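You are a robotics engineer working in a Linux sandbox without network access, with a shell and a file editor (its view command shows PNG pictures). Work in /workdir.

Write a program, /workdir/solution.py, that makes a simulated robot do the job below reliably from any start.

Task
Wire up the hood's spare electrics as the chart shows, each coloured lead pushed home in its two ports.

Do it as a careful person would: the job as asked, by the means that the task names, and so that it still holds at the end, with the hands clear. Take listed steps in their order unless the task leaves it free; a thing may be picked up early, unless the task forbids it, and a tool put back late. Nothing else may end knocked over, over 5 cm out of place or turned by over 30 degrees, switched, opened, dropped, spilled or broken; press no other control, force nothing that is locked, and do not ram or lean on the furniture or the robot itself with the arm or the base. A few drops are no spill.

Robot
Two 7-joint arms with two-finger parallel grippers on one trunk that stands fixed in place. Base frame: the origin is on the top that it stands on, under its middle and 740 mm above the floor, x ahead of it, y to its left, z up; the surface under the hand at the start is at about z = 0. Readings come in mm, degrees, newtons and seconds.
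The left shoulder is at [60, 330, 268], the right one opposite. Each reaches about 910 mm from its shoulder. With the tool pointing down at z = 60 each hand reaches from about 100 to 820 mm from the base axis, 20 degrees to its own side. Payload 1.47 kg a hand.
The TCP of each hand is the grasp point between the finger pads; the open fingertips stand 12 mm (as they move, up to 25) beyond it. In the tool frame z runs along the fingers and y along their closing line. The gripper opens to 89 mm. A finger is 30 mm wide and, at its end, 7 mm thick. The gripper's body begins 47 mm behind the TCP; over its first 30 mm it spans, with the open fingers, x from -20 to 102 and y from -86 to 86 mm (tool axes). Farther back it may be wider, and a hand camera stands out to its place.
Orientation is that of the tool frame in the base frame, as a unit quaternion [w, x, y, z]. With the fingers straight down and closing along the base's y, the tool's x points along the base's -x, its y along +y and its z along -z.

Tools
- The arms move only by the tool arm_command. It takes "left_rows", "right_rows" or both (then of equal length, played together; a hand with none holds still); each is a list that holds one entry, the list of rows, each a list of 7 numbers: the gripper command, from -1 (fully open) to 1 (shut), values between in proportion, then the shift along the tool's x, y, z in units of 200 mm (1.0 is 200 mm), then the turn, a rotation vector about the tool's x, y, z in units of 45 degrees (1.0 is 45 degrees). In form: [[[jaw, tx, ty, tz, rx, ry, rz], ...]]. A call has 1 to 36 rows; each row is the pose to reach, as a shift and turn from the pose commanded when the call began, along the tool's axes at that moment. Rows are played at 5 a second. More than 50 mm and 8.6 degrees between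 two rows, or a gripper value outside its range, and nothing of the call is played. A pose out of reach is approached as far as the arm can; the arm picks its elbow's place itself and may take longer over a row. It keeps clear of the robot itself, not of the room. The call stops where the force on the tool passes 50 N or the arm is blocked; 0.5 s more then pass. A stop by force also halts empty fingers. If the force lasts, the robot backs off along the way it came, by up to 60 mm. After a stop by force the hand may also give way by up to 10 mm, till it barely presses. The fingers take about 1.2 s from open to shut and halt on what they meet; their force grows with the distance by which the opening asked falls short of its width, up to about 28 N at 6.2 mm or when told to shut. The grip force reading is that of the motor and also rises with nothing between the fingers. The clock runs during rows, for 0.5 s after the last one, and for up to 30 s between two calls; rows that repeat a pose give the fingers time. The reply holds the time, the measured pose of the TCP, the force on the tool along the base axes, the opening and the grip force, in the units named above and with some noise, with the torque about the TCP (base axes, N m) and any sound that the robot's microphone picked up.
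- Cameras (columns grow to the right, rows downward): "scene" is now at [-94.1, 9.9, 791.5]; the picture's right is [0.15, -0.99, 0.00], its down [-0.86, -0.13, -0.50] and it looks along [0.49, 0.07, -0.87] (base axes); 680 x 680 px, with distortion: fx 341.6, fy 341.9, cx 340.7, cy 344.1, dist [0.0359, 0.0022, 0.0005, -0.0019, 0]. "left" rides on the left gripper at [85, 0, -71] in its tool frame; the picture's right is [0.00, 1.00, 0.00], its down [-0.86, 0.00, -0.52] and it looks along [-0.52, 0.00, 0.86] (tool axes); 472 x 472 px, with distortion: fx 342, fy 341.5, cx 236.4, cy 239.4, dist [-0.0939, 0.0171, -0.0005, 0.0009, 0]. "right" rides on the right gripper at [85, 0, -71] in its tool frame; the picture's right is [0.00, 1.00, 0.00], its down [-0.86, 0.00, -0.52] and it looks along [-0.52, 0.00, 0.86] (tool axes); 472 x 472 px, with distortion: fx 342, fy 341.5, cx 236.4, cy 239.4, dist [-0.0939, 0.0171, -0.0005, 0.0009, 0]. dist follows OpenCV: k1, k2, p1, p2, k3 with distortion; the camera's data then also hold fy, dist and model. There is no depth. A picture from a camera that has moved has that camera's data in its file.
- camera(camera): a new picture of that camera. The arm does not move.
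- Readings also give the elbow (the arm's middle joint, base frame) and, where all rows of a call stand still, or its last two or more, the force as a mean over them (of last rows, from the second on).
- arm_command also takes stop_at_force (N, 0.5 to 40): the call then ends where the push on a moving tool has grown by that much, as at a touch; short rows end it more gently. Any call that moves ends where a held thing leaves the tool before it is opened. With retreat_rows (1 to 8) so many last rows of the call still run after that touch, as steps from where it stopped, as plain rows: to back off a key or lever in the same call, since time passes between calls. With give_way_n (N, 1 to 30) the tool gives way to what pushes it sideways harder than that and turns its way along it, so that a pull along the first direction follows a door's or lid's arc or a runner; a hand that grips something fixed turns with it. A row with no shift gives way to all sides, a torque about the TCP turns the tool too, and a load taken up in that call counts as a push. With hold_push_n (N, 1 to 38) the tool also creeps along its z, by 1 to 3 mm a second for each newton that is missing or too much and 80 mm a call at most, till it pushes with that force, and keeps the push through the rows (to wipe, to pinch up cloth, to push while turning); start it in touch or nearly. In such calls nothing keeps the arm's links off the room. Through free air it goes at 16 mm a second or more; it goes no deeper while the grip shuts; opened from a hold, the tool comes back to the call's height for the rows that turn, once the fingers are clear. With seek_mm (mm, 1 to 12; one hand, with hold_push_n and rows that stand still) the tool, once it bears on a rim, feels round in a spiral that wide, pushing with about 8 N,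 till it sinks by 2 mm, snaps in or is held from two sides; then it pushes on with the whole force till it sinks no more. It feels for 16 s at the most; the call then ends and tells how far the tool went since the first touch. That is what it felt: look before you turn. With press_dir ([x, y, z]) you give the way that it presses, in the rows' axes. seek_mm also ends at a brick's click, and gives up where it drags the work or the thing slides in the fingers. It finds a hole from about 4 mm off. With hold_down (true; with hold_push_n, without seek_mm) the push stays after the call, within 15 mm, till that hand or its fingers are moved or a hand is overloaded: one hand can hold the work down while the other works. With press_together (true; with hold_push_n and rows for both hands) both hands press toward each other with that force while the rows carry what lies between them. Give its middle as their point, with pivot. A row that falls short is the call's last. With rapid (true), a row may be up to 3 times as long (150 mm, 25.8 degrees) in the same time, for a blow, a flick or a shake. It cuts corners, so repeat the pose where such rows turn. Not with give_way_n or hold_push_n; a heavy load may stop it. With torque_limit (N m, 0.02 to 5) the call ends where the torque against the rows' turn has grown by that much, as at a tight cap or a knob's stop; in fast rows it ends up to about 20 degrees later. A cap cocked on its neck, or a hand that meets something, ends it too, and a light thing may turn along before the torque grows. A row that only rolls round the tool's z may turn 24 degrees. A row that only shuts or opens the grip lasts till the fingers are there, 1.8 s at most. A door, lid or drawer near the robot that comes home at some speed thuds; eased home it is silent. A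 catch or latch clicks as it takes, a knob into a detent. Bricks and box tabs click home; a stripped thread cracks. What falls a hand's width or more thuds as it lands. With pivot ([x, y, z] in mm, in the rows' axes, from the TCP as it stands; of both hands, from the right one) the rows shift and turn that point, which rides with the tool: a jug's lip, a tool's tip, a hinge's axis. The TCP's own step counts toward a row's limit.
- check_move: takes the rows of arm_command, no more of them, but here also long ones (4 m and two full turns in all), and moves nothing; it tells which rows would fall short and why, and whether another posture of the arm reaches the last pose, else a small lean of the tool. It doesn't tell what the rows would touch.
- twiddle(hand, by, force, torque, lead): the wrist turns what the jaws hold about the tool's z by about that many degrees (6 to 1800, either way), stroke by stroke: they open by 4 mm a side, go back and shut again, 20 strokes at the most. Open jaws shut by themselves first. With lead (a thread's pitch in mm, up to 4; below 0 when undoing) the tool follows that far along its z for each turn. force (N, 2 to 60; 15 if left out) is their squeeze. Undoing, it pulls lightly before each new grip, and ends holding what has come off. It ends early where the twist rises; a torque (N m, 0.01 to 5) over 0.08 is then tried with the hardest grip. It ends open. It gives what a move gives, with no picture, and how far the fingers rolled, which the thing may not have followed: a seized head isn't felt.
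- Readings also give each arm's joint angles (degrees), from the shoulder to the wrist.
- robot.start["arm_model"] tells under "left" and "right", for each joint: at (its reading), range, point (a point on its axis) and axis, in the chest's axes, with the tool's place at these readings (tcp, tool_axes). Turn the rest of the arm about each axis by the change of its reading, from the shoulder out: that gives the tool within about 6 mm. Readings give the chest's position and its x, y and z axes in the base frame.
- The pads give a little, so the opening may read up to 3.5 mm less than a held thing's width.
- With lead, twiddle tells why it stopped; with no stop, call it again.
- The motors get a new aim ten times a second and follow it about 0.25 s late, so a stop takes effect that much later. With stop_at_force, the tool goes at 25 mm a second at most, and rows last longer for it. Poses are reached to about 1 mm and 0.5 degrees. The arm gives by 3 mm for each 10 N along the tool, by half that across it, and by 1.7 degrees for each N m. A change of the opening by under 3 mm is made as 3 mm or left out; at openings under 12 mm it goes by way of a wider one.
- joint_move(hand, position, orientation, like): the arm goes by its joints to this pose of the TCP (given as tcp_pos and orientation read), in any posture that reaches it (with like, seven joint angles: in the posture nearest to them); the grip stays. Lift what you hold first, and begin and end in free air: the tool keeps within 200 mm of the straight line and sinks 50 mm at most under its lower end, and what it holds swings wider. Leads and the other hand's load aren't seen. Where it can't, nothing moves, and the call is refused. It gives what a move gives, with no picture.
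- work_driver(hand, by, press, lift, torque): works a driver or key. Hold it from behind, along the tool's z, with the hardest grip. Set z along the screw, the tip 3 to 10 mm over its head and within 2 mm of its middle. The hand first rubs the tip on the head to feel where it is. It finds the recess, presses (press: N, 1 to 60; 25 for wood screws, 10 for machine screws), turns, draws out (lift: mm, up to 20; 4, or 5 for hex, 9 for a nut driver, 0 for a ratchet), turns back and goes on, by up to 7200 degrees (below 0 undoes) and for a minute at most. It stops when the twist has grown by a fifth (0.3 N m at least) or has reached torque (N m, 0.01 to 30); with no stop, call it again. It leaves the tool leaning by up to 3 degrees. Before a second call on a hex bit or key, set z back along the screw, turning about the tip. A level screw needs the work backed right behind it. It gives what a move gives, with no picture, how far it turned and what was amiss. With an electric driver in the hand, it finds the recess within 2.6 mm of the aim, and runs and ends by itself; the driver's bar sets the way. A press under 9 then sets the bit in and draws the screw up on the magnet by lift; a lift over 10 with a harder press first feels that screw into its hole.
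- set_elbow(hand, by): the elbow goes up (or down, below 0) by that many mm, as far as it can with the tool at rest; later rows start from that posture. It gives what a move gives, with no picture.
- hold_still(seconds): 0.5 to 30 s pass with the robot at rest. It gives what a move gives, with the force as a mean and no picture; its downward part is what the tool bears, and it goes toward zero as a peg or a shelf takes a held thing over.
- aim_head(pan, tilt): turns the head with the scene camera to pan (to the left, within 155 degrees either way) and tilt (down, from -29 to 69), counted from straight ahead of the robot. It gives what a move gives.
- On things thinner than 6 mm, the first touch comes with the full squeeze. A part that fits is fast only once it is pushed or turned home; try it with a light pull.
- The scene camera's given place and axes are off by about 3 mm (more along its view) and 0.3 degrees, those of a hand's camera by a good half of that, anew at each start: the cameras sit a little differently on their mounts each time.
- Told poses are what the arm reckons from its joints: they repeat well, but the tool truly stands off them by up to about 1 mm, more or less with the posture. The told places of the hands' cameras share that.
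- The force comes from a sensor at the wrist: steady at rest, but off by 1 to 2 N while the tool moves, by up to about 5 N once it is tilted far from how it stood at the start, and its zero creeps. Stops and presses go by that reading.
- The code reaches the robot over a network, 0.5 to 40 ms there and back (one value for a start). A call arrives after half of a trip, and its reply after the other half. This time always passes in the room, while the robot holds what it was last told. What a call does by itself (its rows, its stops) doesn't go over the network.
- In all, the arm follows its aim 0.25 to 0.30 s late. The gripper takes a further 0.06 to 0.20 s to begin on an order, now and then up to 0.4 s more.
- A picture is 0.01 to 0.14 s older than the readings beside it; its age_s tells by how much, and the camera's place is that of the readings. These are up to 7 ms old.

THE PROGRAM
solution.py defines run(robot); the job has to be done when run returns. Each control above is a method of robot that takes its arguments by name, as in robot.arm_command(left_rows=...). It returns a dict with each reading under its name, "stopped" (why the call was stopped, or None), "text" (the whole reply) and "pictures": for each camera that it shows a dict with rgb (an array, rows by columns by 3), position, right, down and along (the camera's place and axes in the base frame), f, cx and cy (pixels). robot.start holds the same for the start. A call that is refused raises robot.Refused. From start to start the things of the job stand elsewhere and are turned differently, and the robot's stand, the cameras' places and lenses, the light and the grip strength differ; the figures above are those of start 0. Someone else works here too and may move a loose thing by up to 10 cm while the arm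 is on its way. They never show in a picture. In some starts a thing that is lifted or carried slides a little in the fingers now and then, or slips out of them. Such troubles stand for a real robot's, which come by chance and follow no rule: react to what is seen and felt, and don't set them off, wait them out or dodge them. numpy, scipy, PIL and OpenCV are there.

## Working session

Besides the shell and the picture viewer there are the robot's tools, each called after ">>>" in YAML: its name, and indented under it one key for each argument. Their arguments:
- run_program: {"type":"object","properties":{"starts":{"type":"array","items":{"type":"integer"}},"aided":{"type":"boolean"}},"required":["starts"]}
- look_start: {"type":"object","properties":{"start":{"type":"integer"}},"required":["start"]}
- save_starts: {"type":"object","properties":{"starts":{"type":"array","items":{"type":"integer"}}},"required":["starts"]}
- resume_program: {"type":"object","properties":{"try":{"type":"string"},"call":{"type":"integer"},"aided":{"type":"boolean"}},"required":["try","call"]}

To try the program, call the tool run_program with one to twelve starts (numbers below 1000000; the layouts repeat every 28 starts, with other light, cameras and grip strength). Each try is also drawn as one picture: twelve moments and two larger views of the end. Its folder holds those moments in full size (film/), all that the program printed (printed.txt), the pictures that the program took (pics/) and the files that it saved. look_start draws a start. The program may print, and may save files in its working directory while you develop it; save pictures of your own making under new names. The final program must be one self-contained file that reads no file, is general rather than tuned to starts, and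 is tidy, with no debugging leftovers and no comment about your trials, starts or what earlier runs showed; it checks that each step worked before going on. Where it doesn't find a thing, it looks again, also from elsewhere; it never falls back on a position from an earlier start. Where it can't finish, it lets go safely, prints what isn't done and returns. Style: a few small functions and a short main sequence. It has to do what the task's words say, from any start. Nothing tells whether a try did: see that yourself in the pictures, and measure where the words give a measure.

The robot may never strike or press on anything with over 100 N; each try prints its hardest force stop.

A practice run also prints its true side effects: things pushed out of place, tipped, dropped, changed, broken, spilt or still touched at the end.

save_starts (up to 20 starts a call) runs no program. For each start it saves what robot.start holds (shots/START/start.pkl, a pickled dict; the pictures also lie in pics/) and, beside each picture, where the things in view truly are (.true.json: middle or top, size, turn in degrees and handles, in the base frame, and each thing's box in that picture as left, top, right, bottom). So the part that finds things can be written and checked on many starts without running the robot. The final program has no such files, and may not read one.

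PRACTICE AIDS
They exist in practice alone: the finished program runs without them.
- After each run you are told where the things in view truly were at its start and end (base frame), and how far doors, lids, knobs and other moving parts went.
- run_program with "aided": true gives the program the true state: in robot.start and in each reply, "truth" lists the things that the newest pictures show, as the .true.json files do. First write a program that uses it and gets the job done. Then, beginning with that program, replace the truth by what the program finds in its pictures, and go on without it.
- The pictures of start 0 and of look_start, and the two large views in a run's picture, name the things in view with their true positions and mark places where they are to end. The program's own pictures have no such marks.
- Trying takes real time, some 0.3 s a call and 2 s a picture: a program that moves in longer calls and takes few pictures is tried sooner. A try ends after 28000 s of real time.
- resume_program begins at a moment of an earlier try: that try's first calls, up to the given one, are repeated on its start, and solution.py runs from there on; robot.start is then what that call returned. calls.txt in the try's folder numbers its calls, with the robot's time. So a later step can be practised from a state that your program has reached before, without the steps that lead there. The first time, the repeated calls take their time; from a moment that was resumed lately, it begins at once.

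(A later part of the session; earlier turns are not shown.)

View /workdir/v/a.png

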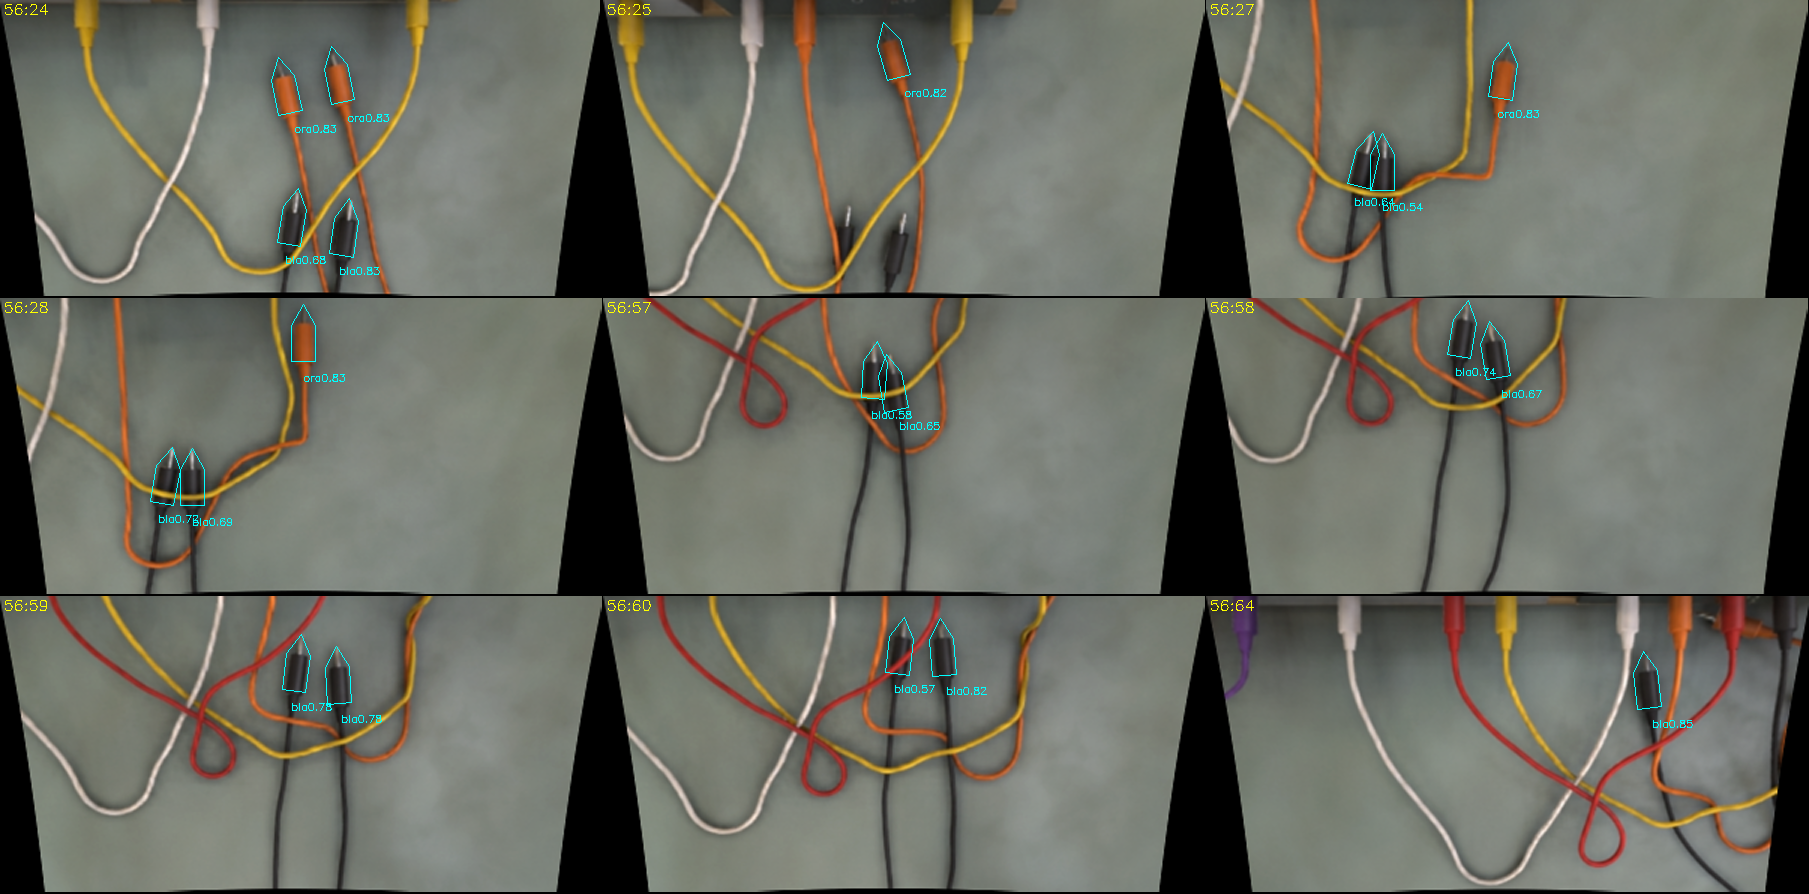

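```bash
cd /workdir && p(){ awk -v a=$2 -v b=$3 '/^   #[0-9]/{n=substr($1,2)+0; if(n>=a&&n<=b) print}' runs/014_start$1/log.txt | sed 's/ j\[[^]]*\] el[-0-9]*//; s/(the readings.*//' | cut -c4-260; }; p 61 274 288; echo; p 62 600 612; echo; p 74 498 510; echo; p 65 66 74;  p 65 84 92; python lv.py raw 61:28,29,30,31 62:76,77 74:31,38,39
```

```text
#274 t518 L arm_c3 [-145.6, 304.9, 79.9] y45 w21.6 F[0, 0, 0] 
#275 t522 L arm_c14 [-145.8, 305.1, 28.5] y45 w21.6 F[0, 0, 0] 
#276 t523 L arm_c1 [-145.8, 305.2, 28.5] y45 w12.1 F[0, -1, 0] 
#277 t526 L arm_c8 [-156.6, 295.0, 92.1] y45 w12.1 F[0, 0, 0] 
#278 t540 L arm_c34 [-39.5, 15.4, 63.8] y0 w12.1 F[0, 0, 0] 
#279 t542 L arm_c8 [-31.8, 14.7, 64.2] y0 w12.1 F[-1, 0, 0] stopped in row 7 (left hand): the force on the tool changed by as much as was asked; the commanded pose now lies on the row's line, as far along as th
#280 t543 L arm_c1 [-31.8, 14.7, 64.2] y0 w12.1 F[0, 0, 0] 
#281 t548 L arm_c1 [-26.4, 14.6, 69.0] y-0 w12.1 F[-1, 0, 0] the left tool went since the first touch: [5.3, -0.1, 4.6] | stopped in row 1 (left hand): it sank and bears again, or is held from two sides; the commanded pose is now the measured one
#282 t550 L arm_c9 [-26.1, 14.4, 69.1] y-0 w12.1 F[-2, 0, 1] stopped in row 8 (left hand): the force on the tool changed by as much as was asked; the commanded pose now lies on the row's line, as far along as th
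#283 t551 L arm_c1 [-26.4, 14.6, 68.9] y-0 w12.1 F[-2, 1, 2] 
#284 t568 L arm_c1 [-23.5, 15.7, 73.0] y-3 w12.1 F[-3, 1, 2] the left tool went since the first touch: [2.8, 1.0, 3.9] | stopped in row 1 (left hand): it sank and bears again, or is held from two sides; the commanded pose is now the measured one
#285 t570 L arm_c3 [-43.9, 15.4, 64.5] y-0 w12.1 F[0, 0, 0] 
#286 t584 L arm_c34 [-155.7, 294.5, 90.5] y45 w12.1 F[0, -1, 0] 
#287 t587 L arm_c16 [-156.1, 294.9, 28.8] y45 w12.1 F[0, 0, 0] 
#288 t588 L arm_c1 [-154.9, 294.5, 27.7] y45 w21.6 F[0, 0, 0] 

#600 t1050 R arm_c14 [-146.5, -14.6, 29.6] y65 w21.5 F[0, 0, 0] 
#601 t1051 R arm_c7 [-136.6, 7.0, 28.5] y65 w21.5 F[0, 0, 0] 
#602 t1053 R arm_c1 [-136.7, 7.0, 28.0] y65 w11.5 F[0, 0, 0] 
#603 t1057 R arm_c10 [-153.3, -28.0, 92.2] y65 w11.5 F[0, 0, 0] 
#604 t1067 R arm_c25 [-39.4, -206.2, 63.8] y0 w11.5 F[0, 0, 0] 
#605 t1069 R arm_c8 [-33.9, -206.2, 63.0] y0 w11.5 F[0, 0, 0] stopped in row 6 (right hand): the force on the tool changed by as much as was asked; the commanded pose now lies on the row's line, as far along as t
#606 t1070 R arm_c1 [-33.8, -206.5, 64.1] y0 w11.5 F[0, 0, 0] 
#607 t1076 R arm_c1 [-26.4, -204.7, 73.3] y0 w11.5 F[-2, 0, -1] the right tool went since the first touch: [6.9, 1.5, 9.5] | stopped in row 1 (right hand): it sank and bears again, or is held from two sides; the commanded pose is now the measured one
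#608 t1078 R arm_c8 [-25.6, -204.1, 74.2] y0 w11.5 F[-1, 0, -1] stopped in row 8 (right hand): the force on the tool changed by as much as was asked; the commanded pose now lies on the row's line, as far along as t
#609 t1079 R arm_c1 [-25.7, -204.1, 74.2] y0 w11.5 F[-1, 0, 1] 
#610 t1086 R arm_c1 [-19.3, -206.1, 78.0] y2 w11.5 F[-2, 0, 1] the right tool went since the first touch: [5.9, -1.9, 3.6] | stopped in row 1 (right hand): it sank and bears again, or is held from two sides; the commanded pose is now the measured one
#611 t1087 R arm_c4 [-44.5, -206.7, 64.0] y0 w11.5 F[0, 0, 0] 
#612 t1097 R arm_c24 [-153.7, -28.0, 91.5] y65 w11.5 F[0, 0, 0] 

#498 t961 R arm_c14 [-235.3, -331.0, 30.0] y-76 w21.8 F[1, 0, 1] 
#499 t963 R arm_c7 [-229.6, -354.1, 28.8] y-76 w21.8 F[1, 0, 1] 
#500 t964 R arm_c1 [-229.6, -354.1, 28.7] y-76 w12.1 F[1, 0, 1] 
#501 t969 R arm_c10 [-238.4, -316.6, 92.4] y-76 w12.1 F[1, 0, 1] 
#502 t979 R arm_c25 [-37.7, -235.0, 64.6] y0 w12.1 F[1, 0, 1] 
#503 t981 R arm_c8 [-28.2, -234.0, 65.4] y0 w12.1 F[1, 0, 2] stopped in row 8 (right hand): the force on the tool changed by as much as was asked; the commanded pose now lies on the row's line, as far along as t
#504 t982 R arm_c1 [-28.3, -234.0, 65.4] y0 w12.1 F[1, 0, 2] 
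#505 t986 R arm_c1 [-15.2, -234.3, 66.6] y-0 w11.7 F[0, 0, 2] the right tool went since the first touch: [10.7, -0.2, 1.1] | stopped in row 1 (right hand): it sank and bears again, or is held from two sides; the commanded pose is now the measured one
#506 t988 R arm_c9 [-14.1, -234.5, 66.0] y-0 w12.1 F[0, 0, 1] stopped in row 8 (right hand): the force on the tool changed by as much as was asked; the commanded pose now lies on the row's line, as far along as t
#507 t989 R arm_c1 [-14.5, -234.6, 65.6] y0 w12.1 F[0, -1, 0] 
#508 t1006 R arm_c1 [-14.0, -234.4, 65.8] y0 w12.1 F[-11, 1, 4] the right tool went since the first touch: [0.4, 0.2, 0.0]
#509 t1008 R arm_c4 [-39.9, -235.5, 63.9] y0 w12.1 F[1, 0, 1] 
#510 t1018 R arm_c25 [-233.6, -318.2, 89.6] y-76 w12.1 F[1, 0, 1] 

#66 t99 L arm_c14 [-138.0, 203.4, 29.3] y42 w21.6 F[0, 0, 0] 
#67 t101 L arm_c7 [-119.7, 219.1, 28.4] y42 w22.0 F[0, 0, 0] 
#68 t102 L arm_c1 [-119.7, 219.1, 28.3] y42 w12.0 F[1, 0, 0] 
#69 t107 L arm_c10 [-148.7, 193.9, 91.1] y42 w12.0 F[0, 0, 0] 
#70 t116 L arm_c24 [-38.6, 359.5, 63.7] y0 w12.0 F[0, 0, 0] 
#71 t118 L arm_c8 [-30.5, 360.3, 63.8] y0 w12.0 F[0, 0, 0] stopped in row 7 (left hand): the force on the tool changed by as much as was asked; the commanded pose now lies on the row's line, as far along as th
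#72 t119 L arm_c1 [-30.7, 360.2, 63.7] y0 w12.0 F[0, 0, 0] 
#73 t123 L arm_c1 [-15.4, 360.2, 65.6] y0 w11.6 F[-1, 0, 0] the left tool went since the first touch: [14.9, 0.0, 1.4] | heard: snap | stopped in row 1 (left hand): it sank and bears again, or is held from two sides; the commanded pose is now the measured o
#74 t124 L arm_c1 [-15.3, 360.2, 65.6] y0 w21.6 F[0, 0, 0] 
#84 t137 L arm_c2 [-75.9, 70.8, 80.1] y2 w21.6 F[0, 0, 0] 
#85 t140 L arm_c14 [-75.4, 70.9, 28.1] y2 w21.6 F[1, 0, 0] 
#86 t142 L arm_c1 [-75.4, 70.9, 28.1] y2 w12.0 F[1, 0, 0] 
#87 t145 L arm_c8 [-90.1, 70.2, 92.0] y2 w12.0 F[0, 0, 0] 
#88 t150 L arm_c12 [-39.1, 134.9, 63.7] y-0 w12.0 F[0, 0, 0] 
#89 t152 L arm_c8 [-30.2, 135.3, 63.9] y-0 w12.0 F[0, 1, 1] stopped in row 7 (left hand): the force on the tool changed by as much as was asked; the commanded pose now lies on the row's line, as far along as th
#90 t152 L arm_c1 [-30.5, 135.1, 63.6] y-0 w12.0 F[0, 0, 0] 
#91 t156 L arm_c1 [-15.4, 134.6, 64.1] y0 w12.0 F[0, 0, 0] the left tool went since the first touch: [13.1, -0.4, 0.0] | heard: snap | stopped in row 1 (left hand): it sank and bears again, or is held from two sides; the commanded pose is now the measured o
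#92 t157 L arm_c1 [-15.4, 134.5, 64.2] y0 w21.6 F[0, 0, 0] 
```

View /workdir/v/a.png

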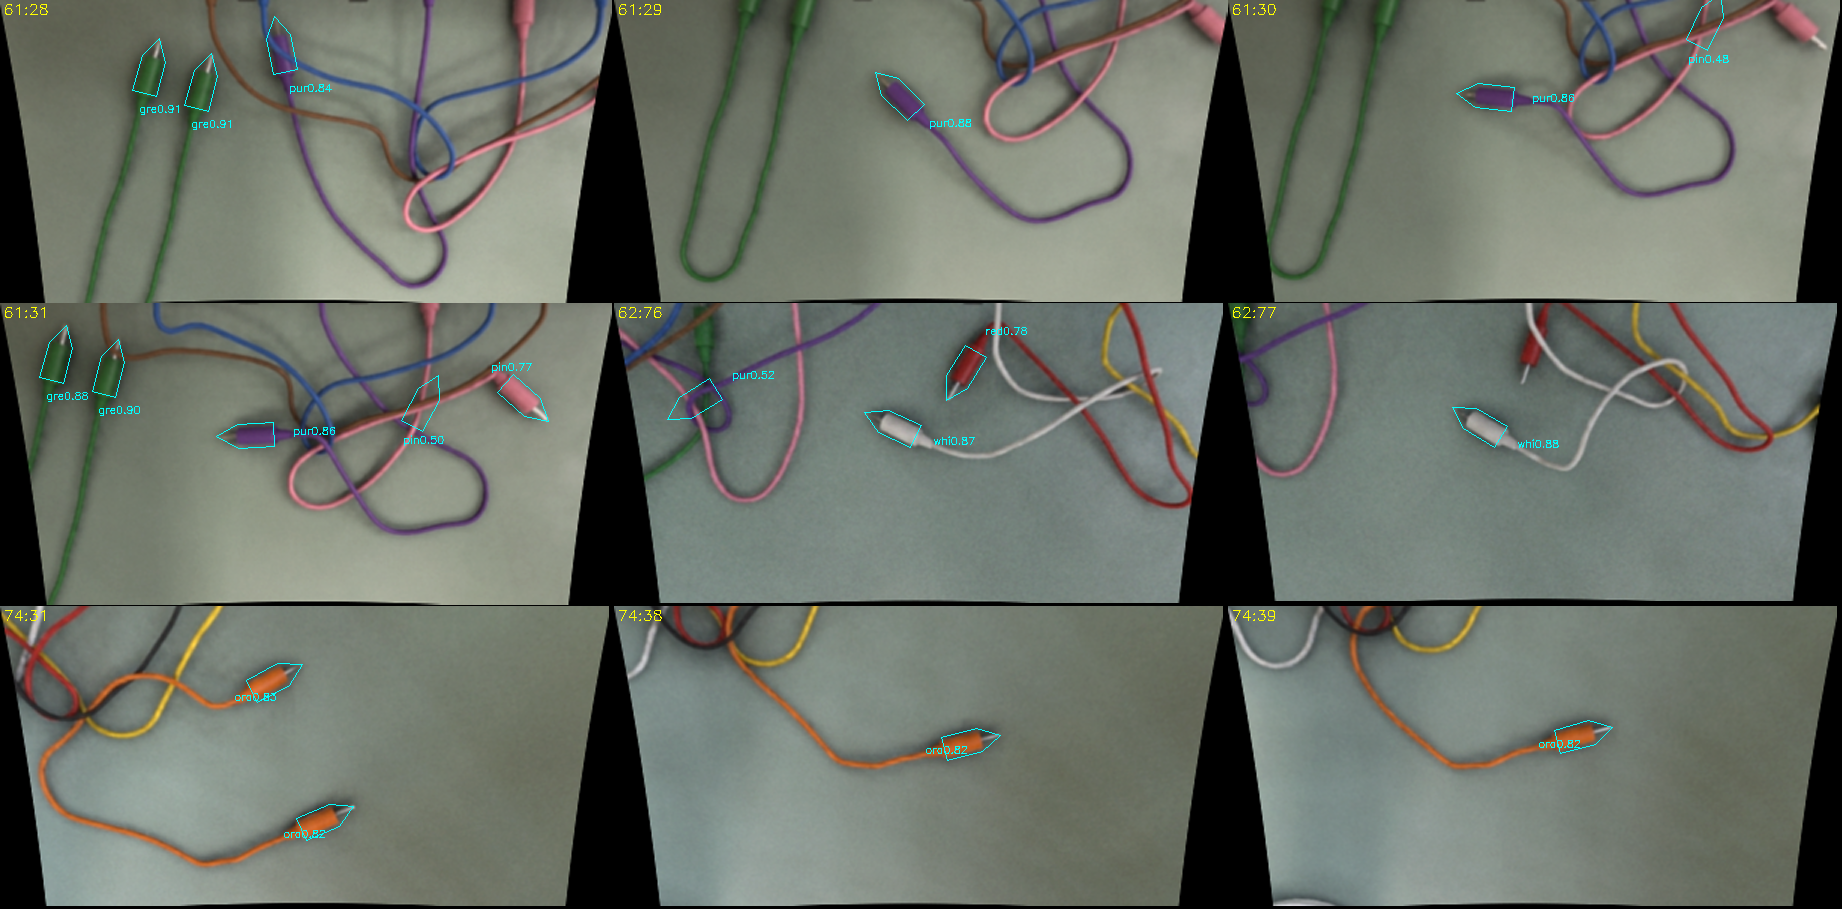

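```bash
cd /workdir && grep -h '# check' runs/014_start*/log.txt | sed 's/[0-9.]\+/N/g' | cut -c1-330 | sort | uniq -c | sort -rn | head -12; grep -h -B3 '# check' runs/014_start74/log.txt | grep -v '^CHECK\|^--' | sed -n 1,12p | cut -c1-330;  grep -h -B3 '# check' runs/014_start{56,57,61,81}/log.txt | grep -v '^CHECK\|^--\|holds' | cut -c1-250 | head -24; python lv.py raw 63:31,32,33,34,52 60:5,6,8,11
```

```text
    325    # check right hand would fall short: row N (row N: the arm would meet the robot's body; short by N mm and N degrees; another posture of the arm reaches the last pose)
     34    # check right hand would fall short: row N, N (row N: the arm would meet the robot's body; short by N mm and N degrees; another posture of the arm reaches the last pose)
      5    # check right hand would fall short: row N (row N: joint N at its end (N is at the shoulder); short by N mm and N degrees; another posture of the arm reaches the last pose)
      1    # check left hand would fall short: row N, N (row N: the arm would meet the robot's body; short by N mm and N degrees; another posture of the arm reaches the last pose)
      1    # check left hand would fall short: row N (row N: joint N at its end (N is at the shoulder); short by N mm and N degrees; another posture of the arm reaches the last pose)
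   # holds B7+24:1 B7+36:2 B7+48:2 B7+0:14 B7+60:3 B7+72:3 B7+84:4 B7+96:4 B7+108:4 B7+120:4 C44+0:2 C54+0:2 C64+0:3 C74+0:3 C84+0:3 C94+0:2 C104+0:2 C114+0:2 C124+0:2 C134+0:2 C144+0:21
   #604 t1187 R joint [-250.5, -259.7, 170.0] y-77 w21.4 F[1, 0, 1] j[-21, 17, 147, -172, -54, 27] el-82 
   # check right hand would fall short: row 1 (row 1: joint 5 at its end (1 is at the shoulder); short by 9.0 mm and 0.0 degrees; another posture of the arm reaches the last pose)
   # holds B7+24:2 B7+36:2 B7+48:2 B7+60:3 B7+72:3 B7+84:4 B7+96:5 B7+108:5 B7+120:6 C64+0:3 C74+0:3 C84+0:3 C94+0:3 B7+0:2 C104+0:12 C44+0:2 C54+0:2 C114+0:106 C124+0:134 C134+0:146 C144+0:150
   #677 t1408 R joint [-257.0, -159.2, 170.0] y-105 w21.8 F[1, 0, 2] j[-33, -18, 155, 169, -57, 117] el-197 
   # check right hand would fall short: row 2 (row 2: the arm would meet the robot's body; short by 21.0 mm and 0.0 degrees; another posture of the arm reaches the last pose)
   #680 t1416 R joint [-119.4, -144.5, 279.1] y-90 w21.8 F[1, 0, 2] j[-7, 2, 117, -172, -72, 79] el-142 
   #681 t1418 R joint [-256.8, -159.1, 169.6] y-105 w21.8 F[1, 0, 2] j[-33, 18, 155, -168, -57, 78] el-60 
   # check right hand would fall short: row 2 (row 2: the arm would meet the robot's body; short by 21.0 mm and 0.0 degrees; another posture of the arm reaches the last pose)
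   #683 t1419 R joint [-252.9, -148.2, 169.4] y-105 w21.8 F[1, 0, 2] j[-32, 18, 155, -168, -56, 83] el-67 
   # check right hand would fall short: row 2 (row 2: the arm would meet the robot's body; short by 21.0 mm and 0.0 degrees; another posture of the arm reaches the last pose)
   #686 t1430 R joint [-129.4, -215.9, 278.8] y-126 w21.8 F[1, 0, 2] j[-7, 3, 117, 172, -72, 120] el-142 
   #358 t687 R joint [-180.3, -330.6, 169.9] y-9 w21.6 F[0, -1, 0] j[-15, 18, 142, -174, -52, 3] el-316 
   # check right hand would fall short: row 1 (row 1: joint 5 at its end (1 is at the shoulder); short by 41.0 mm and 0.0 degrees; another posture of the arm reaches the last pose)
   #360 t688 R joint [-191.4, -328.9, 170.1] y-9 w21.6 F[0, 0, 0] j[-17, 18, 144, -173, -53, 2] el-313 
   # check right hand would fall short: row 1 (row 1: joint 5 at its end (1 is at the shoulder); short by 29.0 mm and 0.0 degrees; another posture of the arm reaches the last pose)
   #362 t690 R joint [-203.5, -326.2, 169.7] y-9 w21.6 F[0, -1, 0] j[-20, 17, 146, -172, -53, 2] el-310 
   # check right hand would fall short: row 1 (row 1: joint 5 at its end (1 is at the shoulder); short by 19.0 mm and 0.0 degrees; another posture of the arm reaches the last pose)
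PULL v101 n38
   #808 t1336 R joint [-136.6, -260.4, 170.1] y20 w22.1 F[0, -1, 0] j[12, 110, 131, 166, -54, 14] el-380 
   # check right hand would fall short: row 5 (row 5: the arm would meet the robot's body; short by 33.0 mm and 0.0 degrees; another posture of the arm reaches the last pose)
PULL v112 n38
   #868 t1420 R joint [-136.5, -260.4, 170.2] y19 w21.6 F[0, -1, 1] j[12, 109, 131, 166, -54, 15] el-380 
   # check right hand would fall short: row 5 (row 5: the arm would meet the robot's body; short by 32.0 mm and 0.0 degrees; another posture of the arm reaches the last pose)
PULL v20 n27
   #207 t351 L joint [-136.9, 290.5, 169.6] y16 w21.6 F[0, 0, 0] j[-13, 19, 140, -175, -52, 29] el352 
   # check left hand would fall short: row 6, 7 (row 6: the arm would meet the robot's body; short by 21.0 mm and 18.0 degrees; another posture of the arm reaches the last pose)
   #546 t1142 R joint [-209.3, -218.6, 170.2] y-7 w21.6 F[-1, -1, 0] j[-18, 18, 144, -173, -53, 18] el-270 
   # check right hand would fall short: row 1 (row 1: joint 5 at its end (1 is at the shoulder); short by 29.0 mm and 0.0 degrees; another posture of the arm reaches the last pose)
   #122 t207 L joint [-134.9, 140.8, 279.5] y-2 w21.7 F[0, 0, 0] j[-7, -4, 117, -172, -72, 28] el313 
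   #123 t209 L joint [-143.5, 290.8, 169.8] y29 w21.7 F[0, 0, 0] j[-17, 18, 144, -173, -53, 28] el294 
   # check left hand would fall short: row 1 (row 1: joint 5 at its end (1 is at the shoulder); short by 31.0 mm and 0.0 degrees; another posture of the arm reaches the last pose)
```

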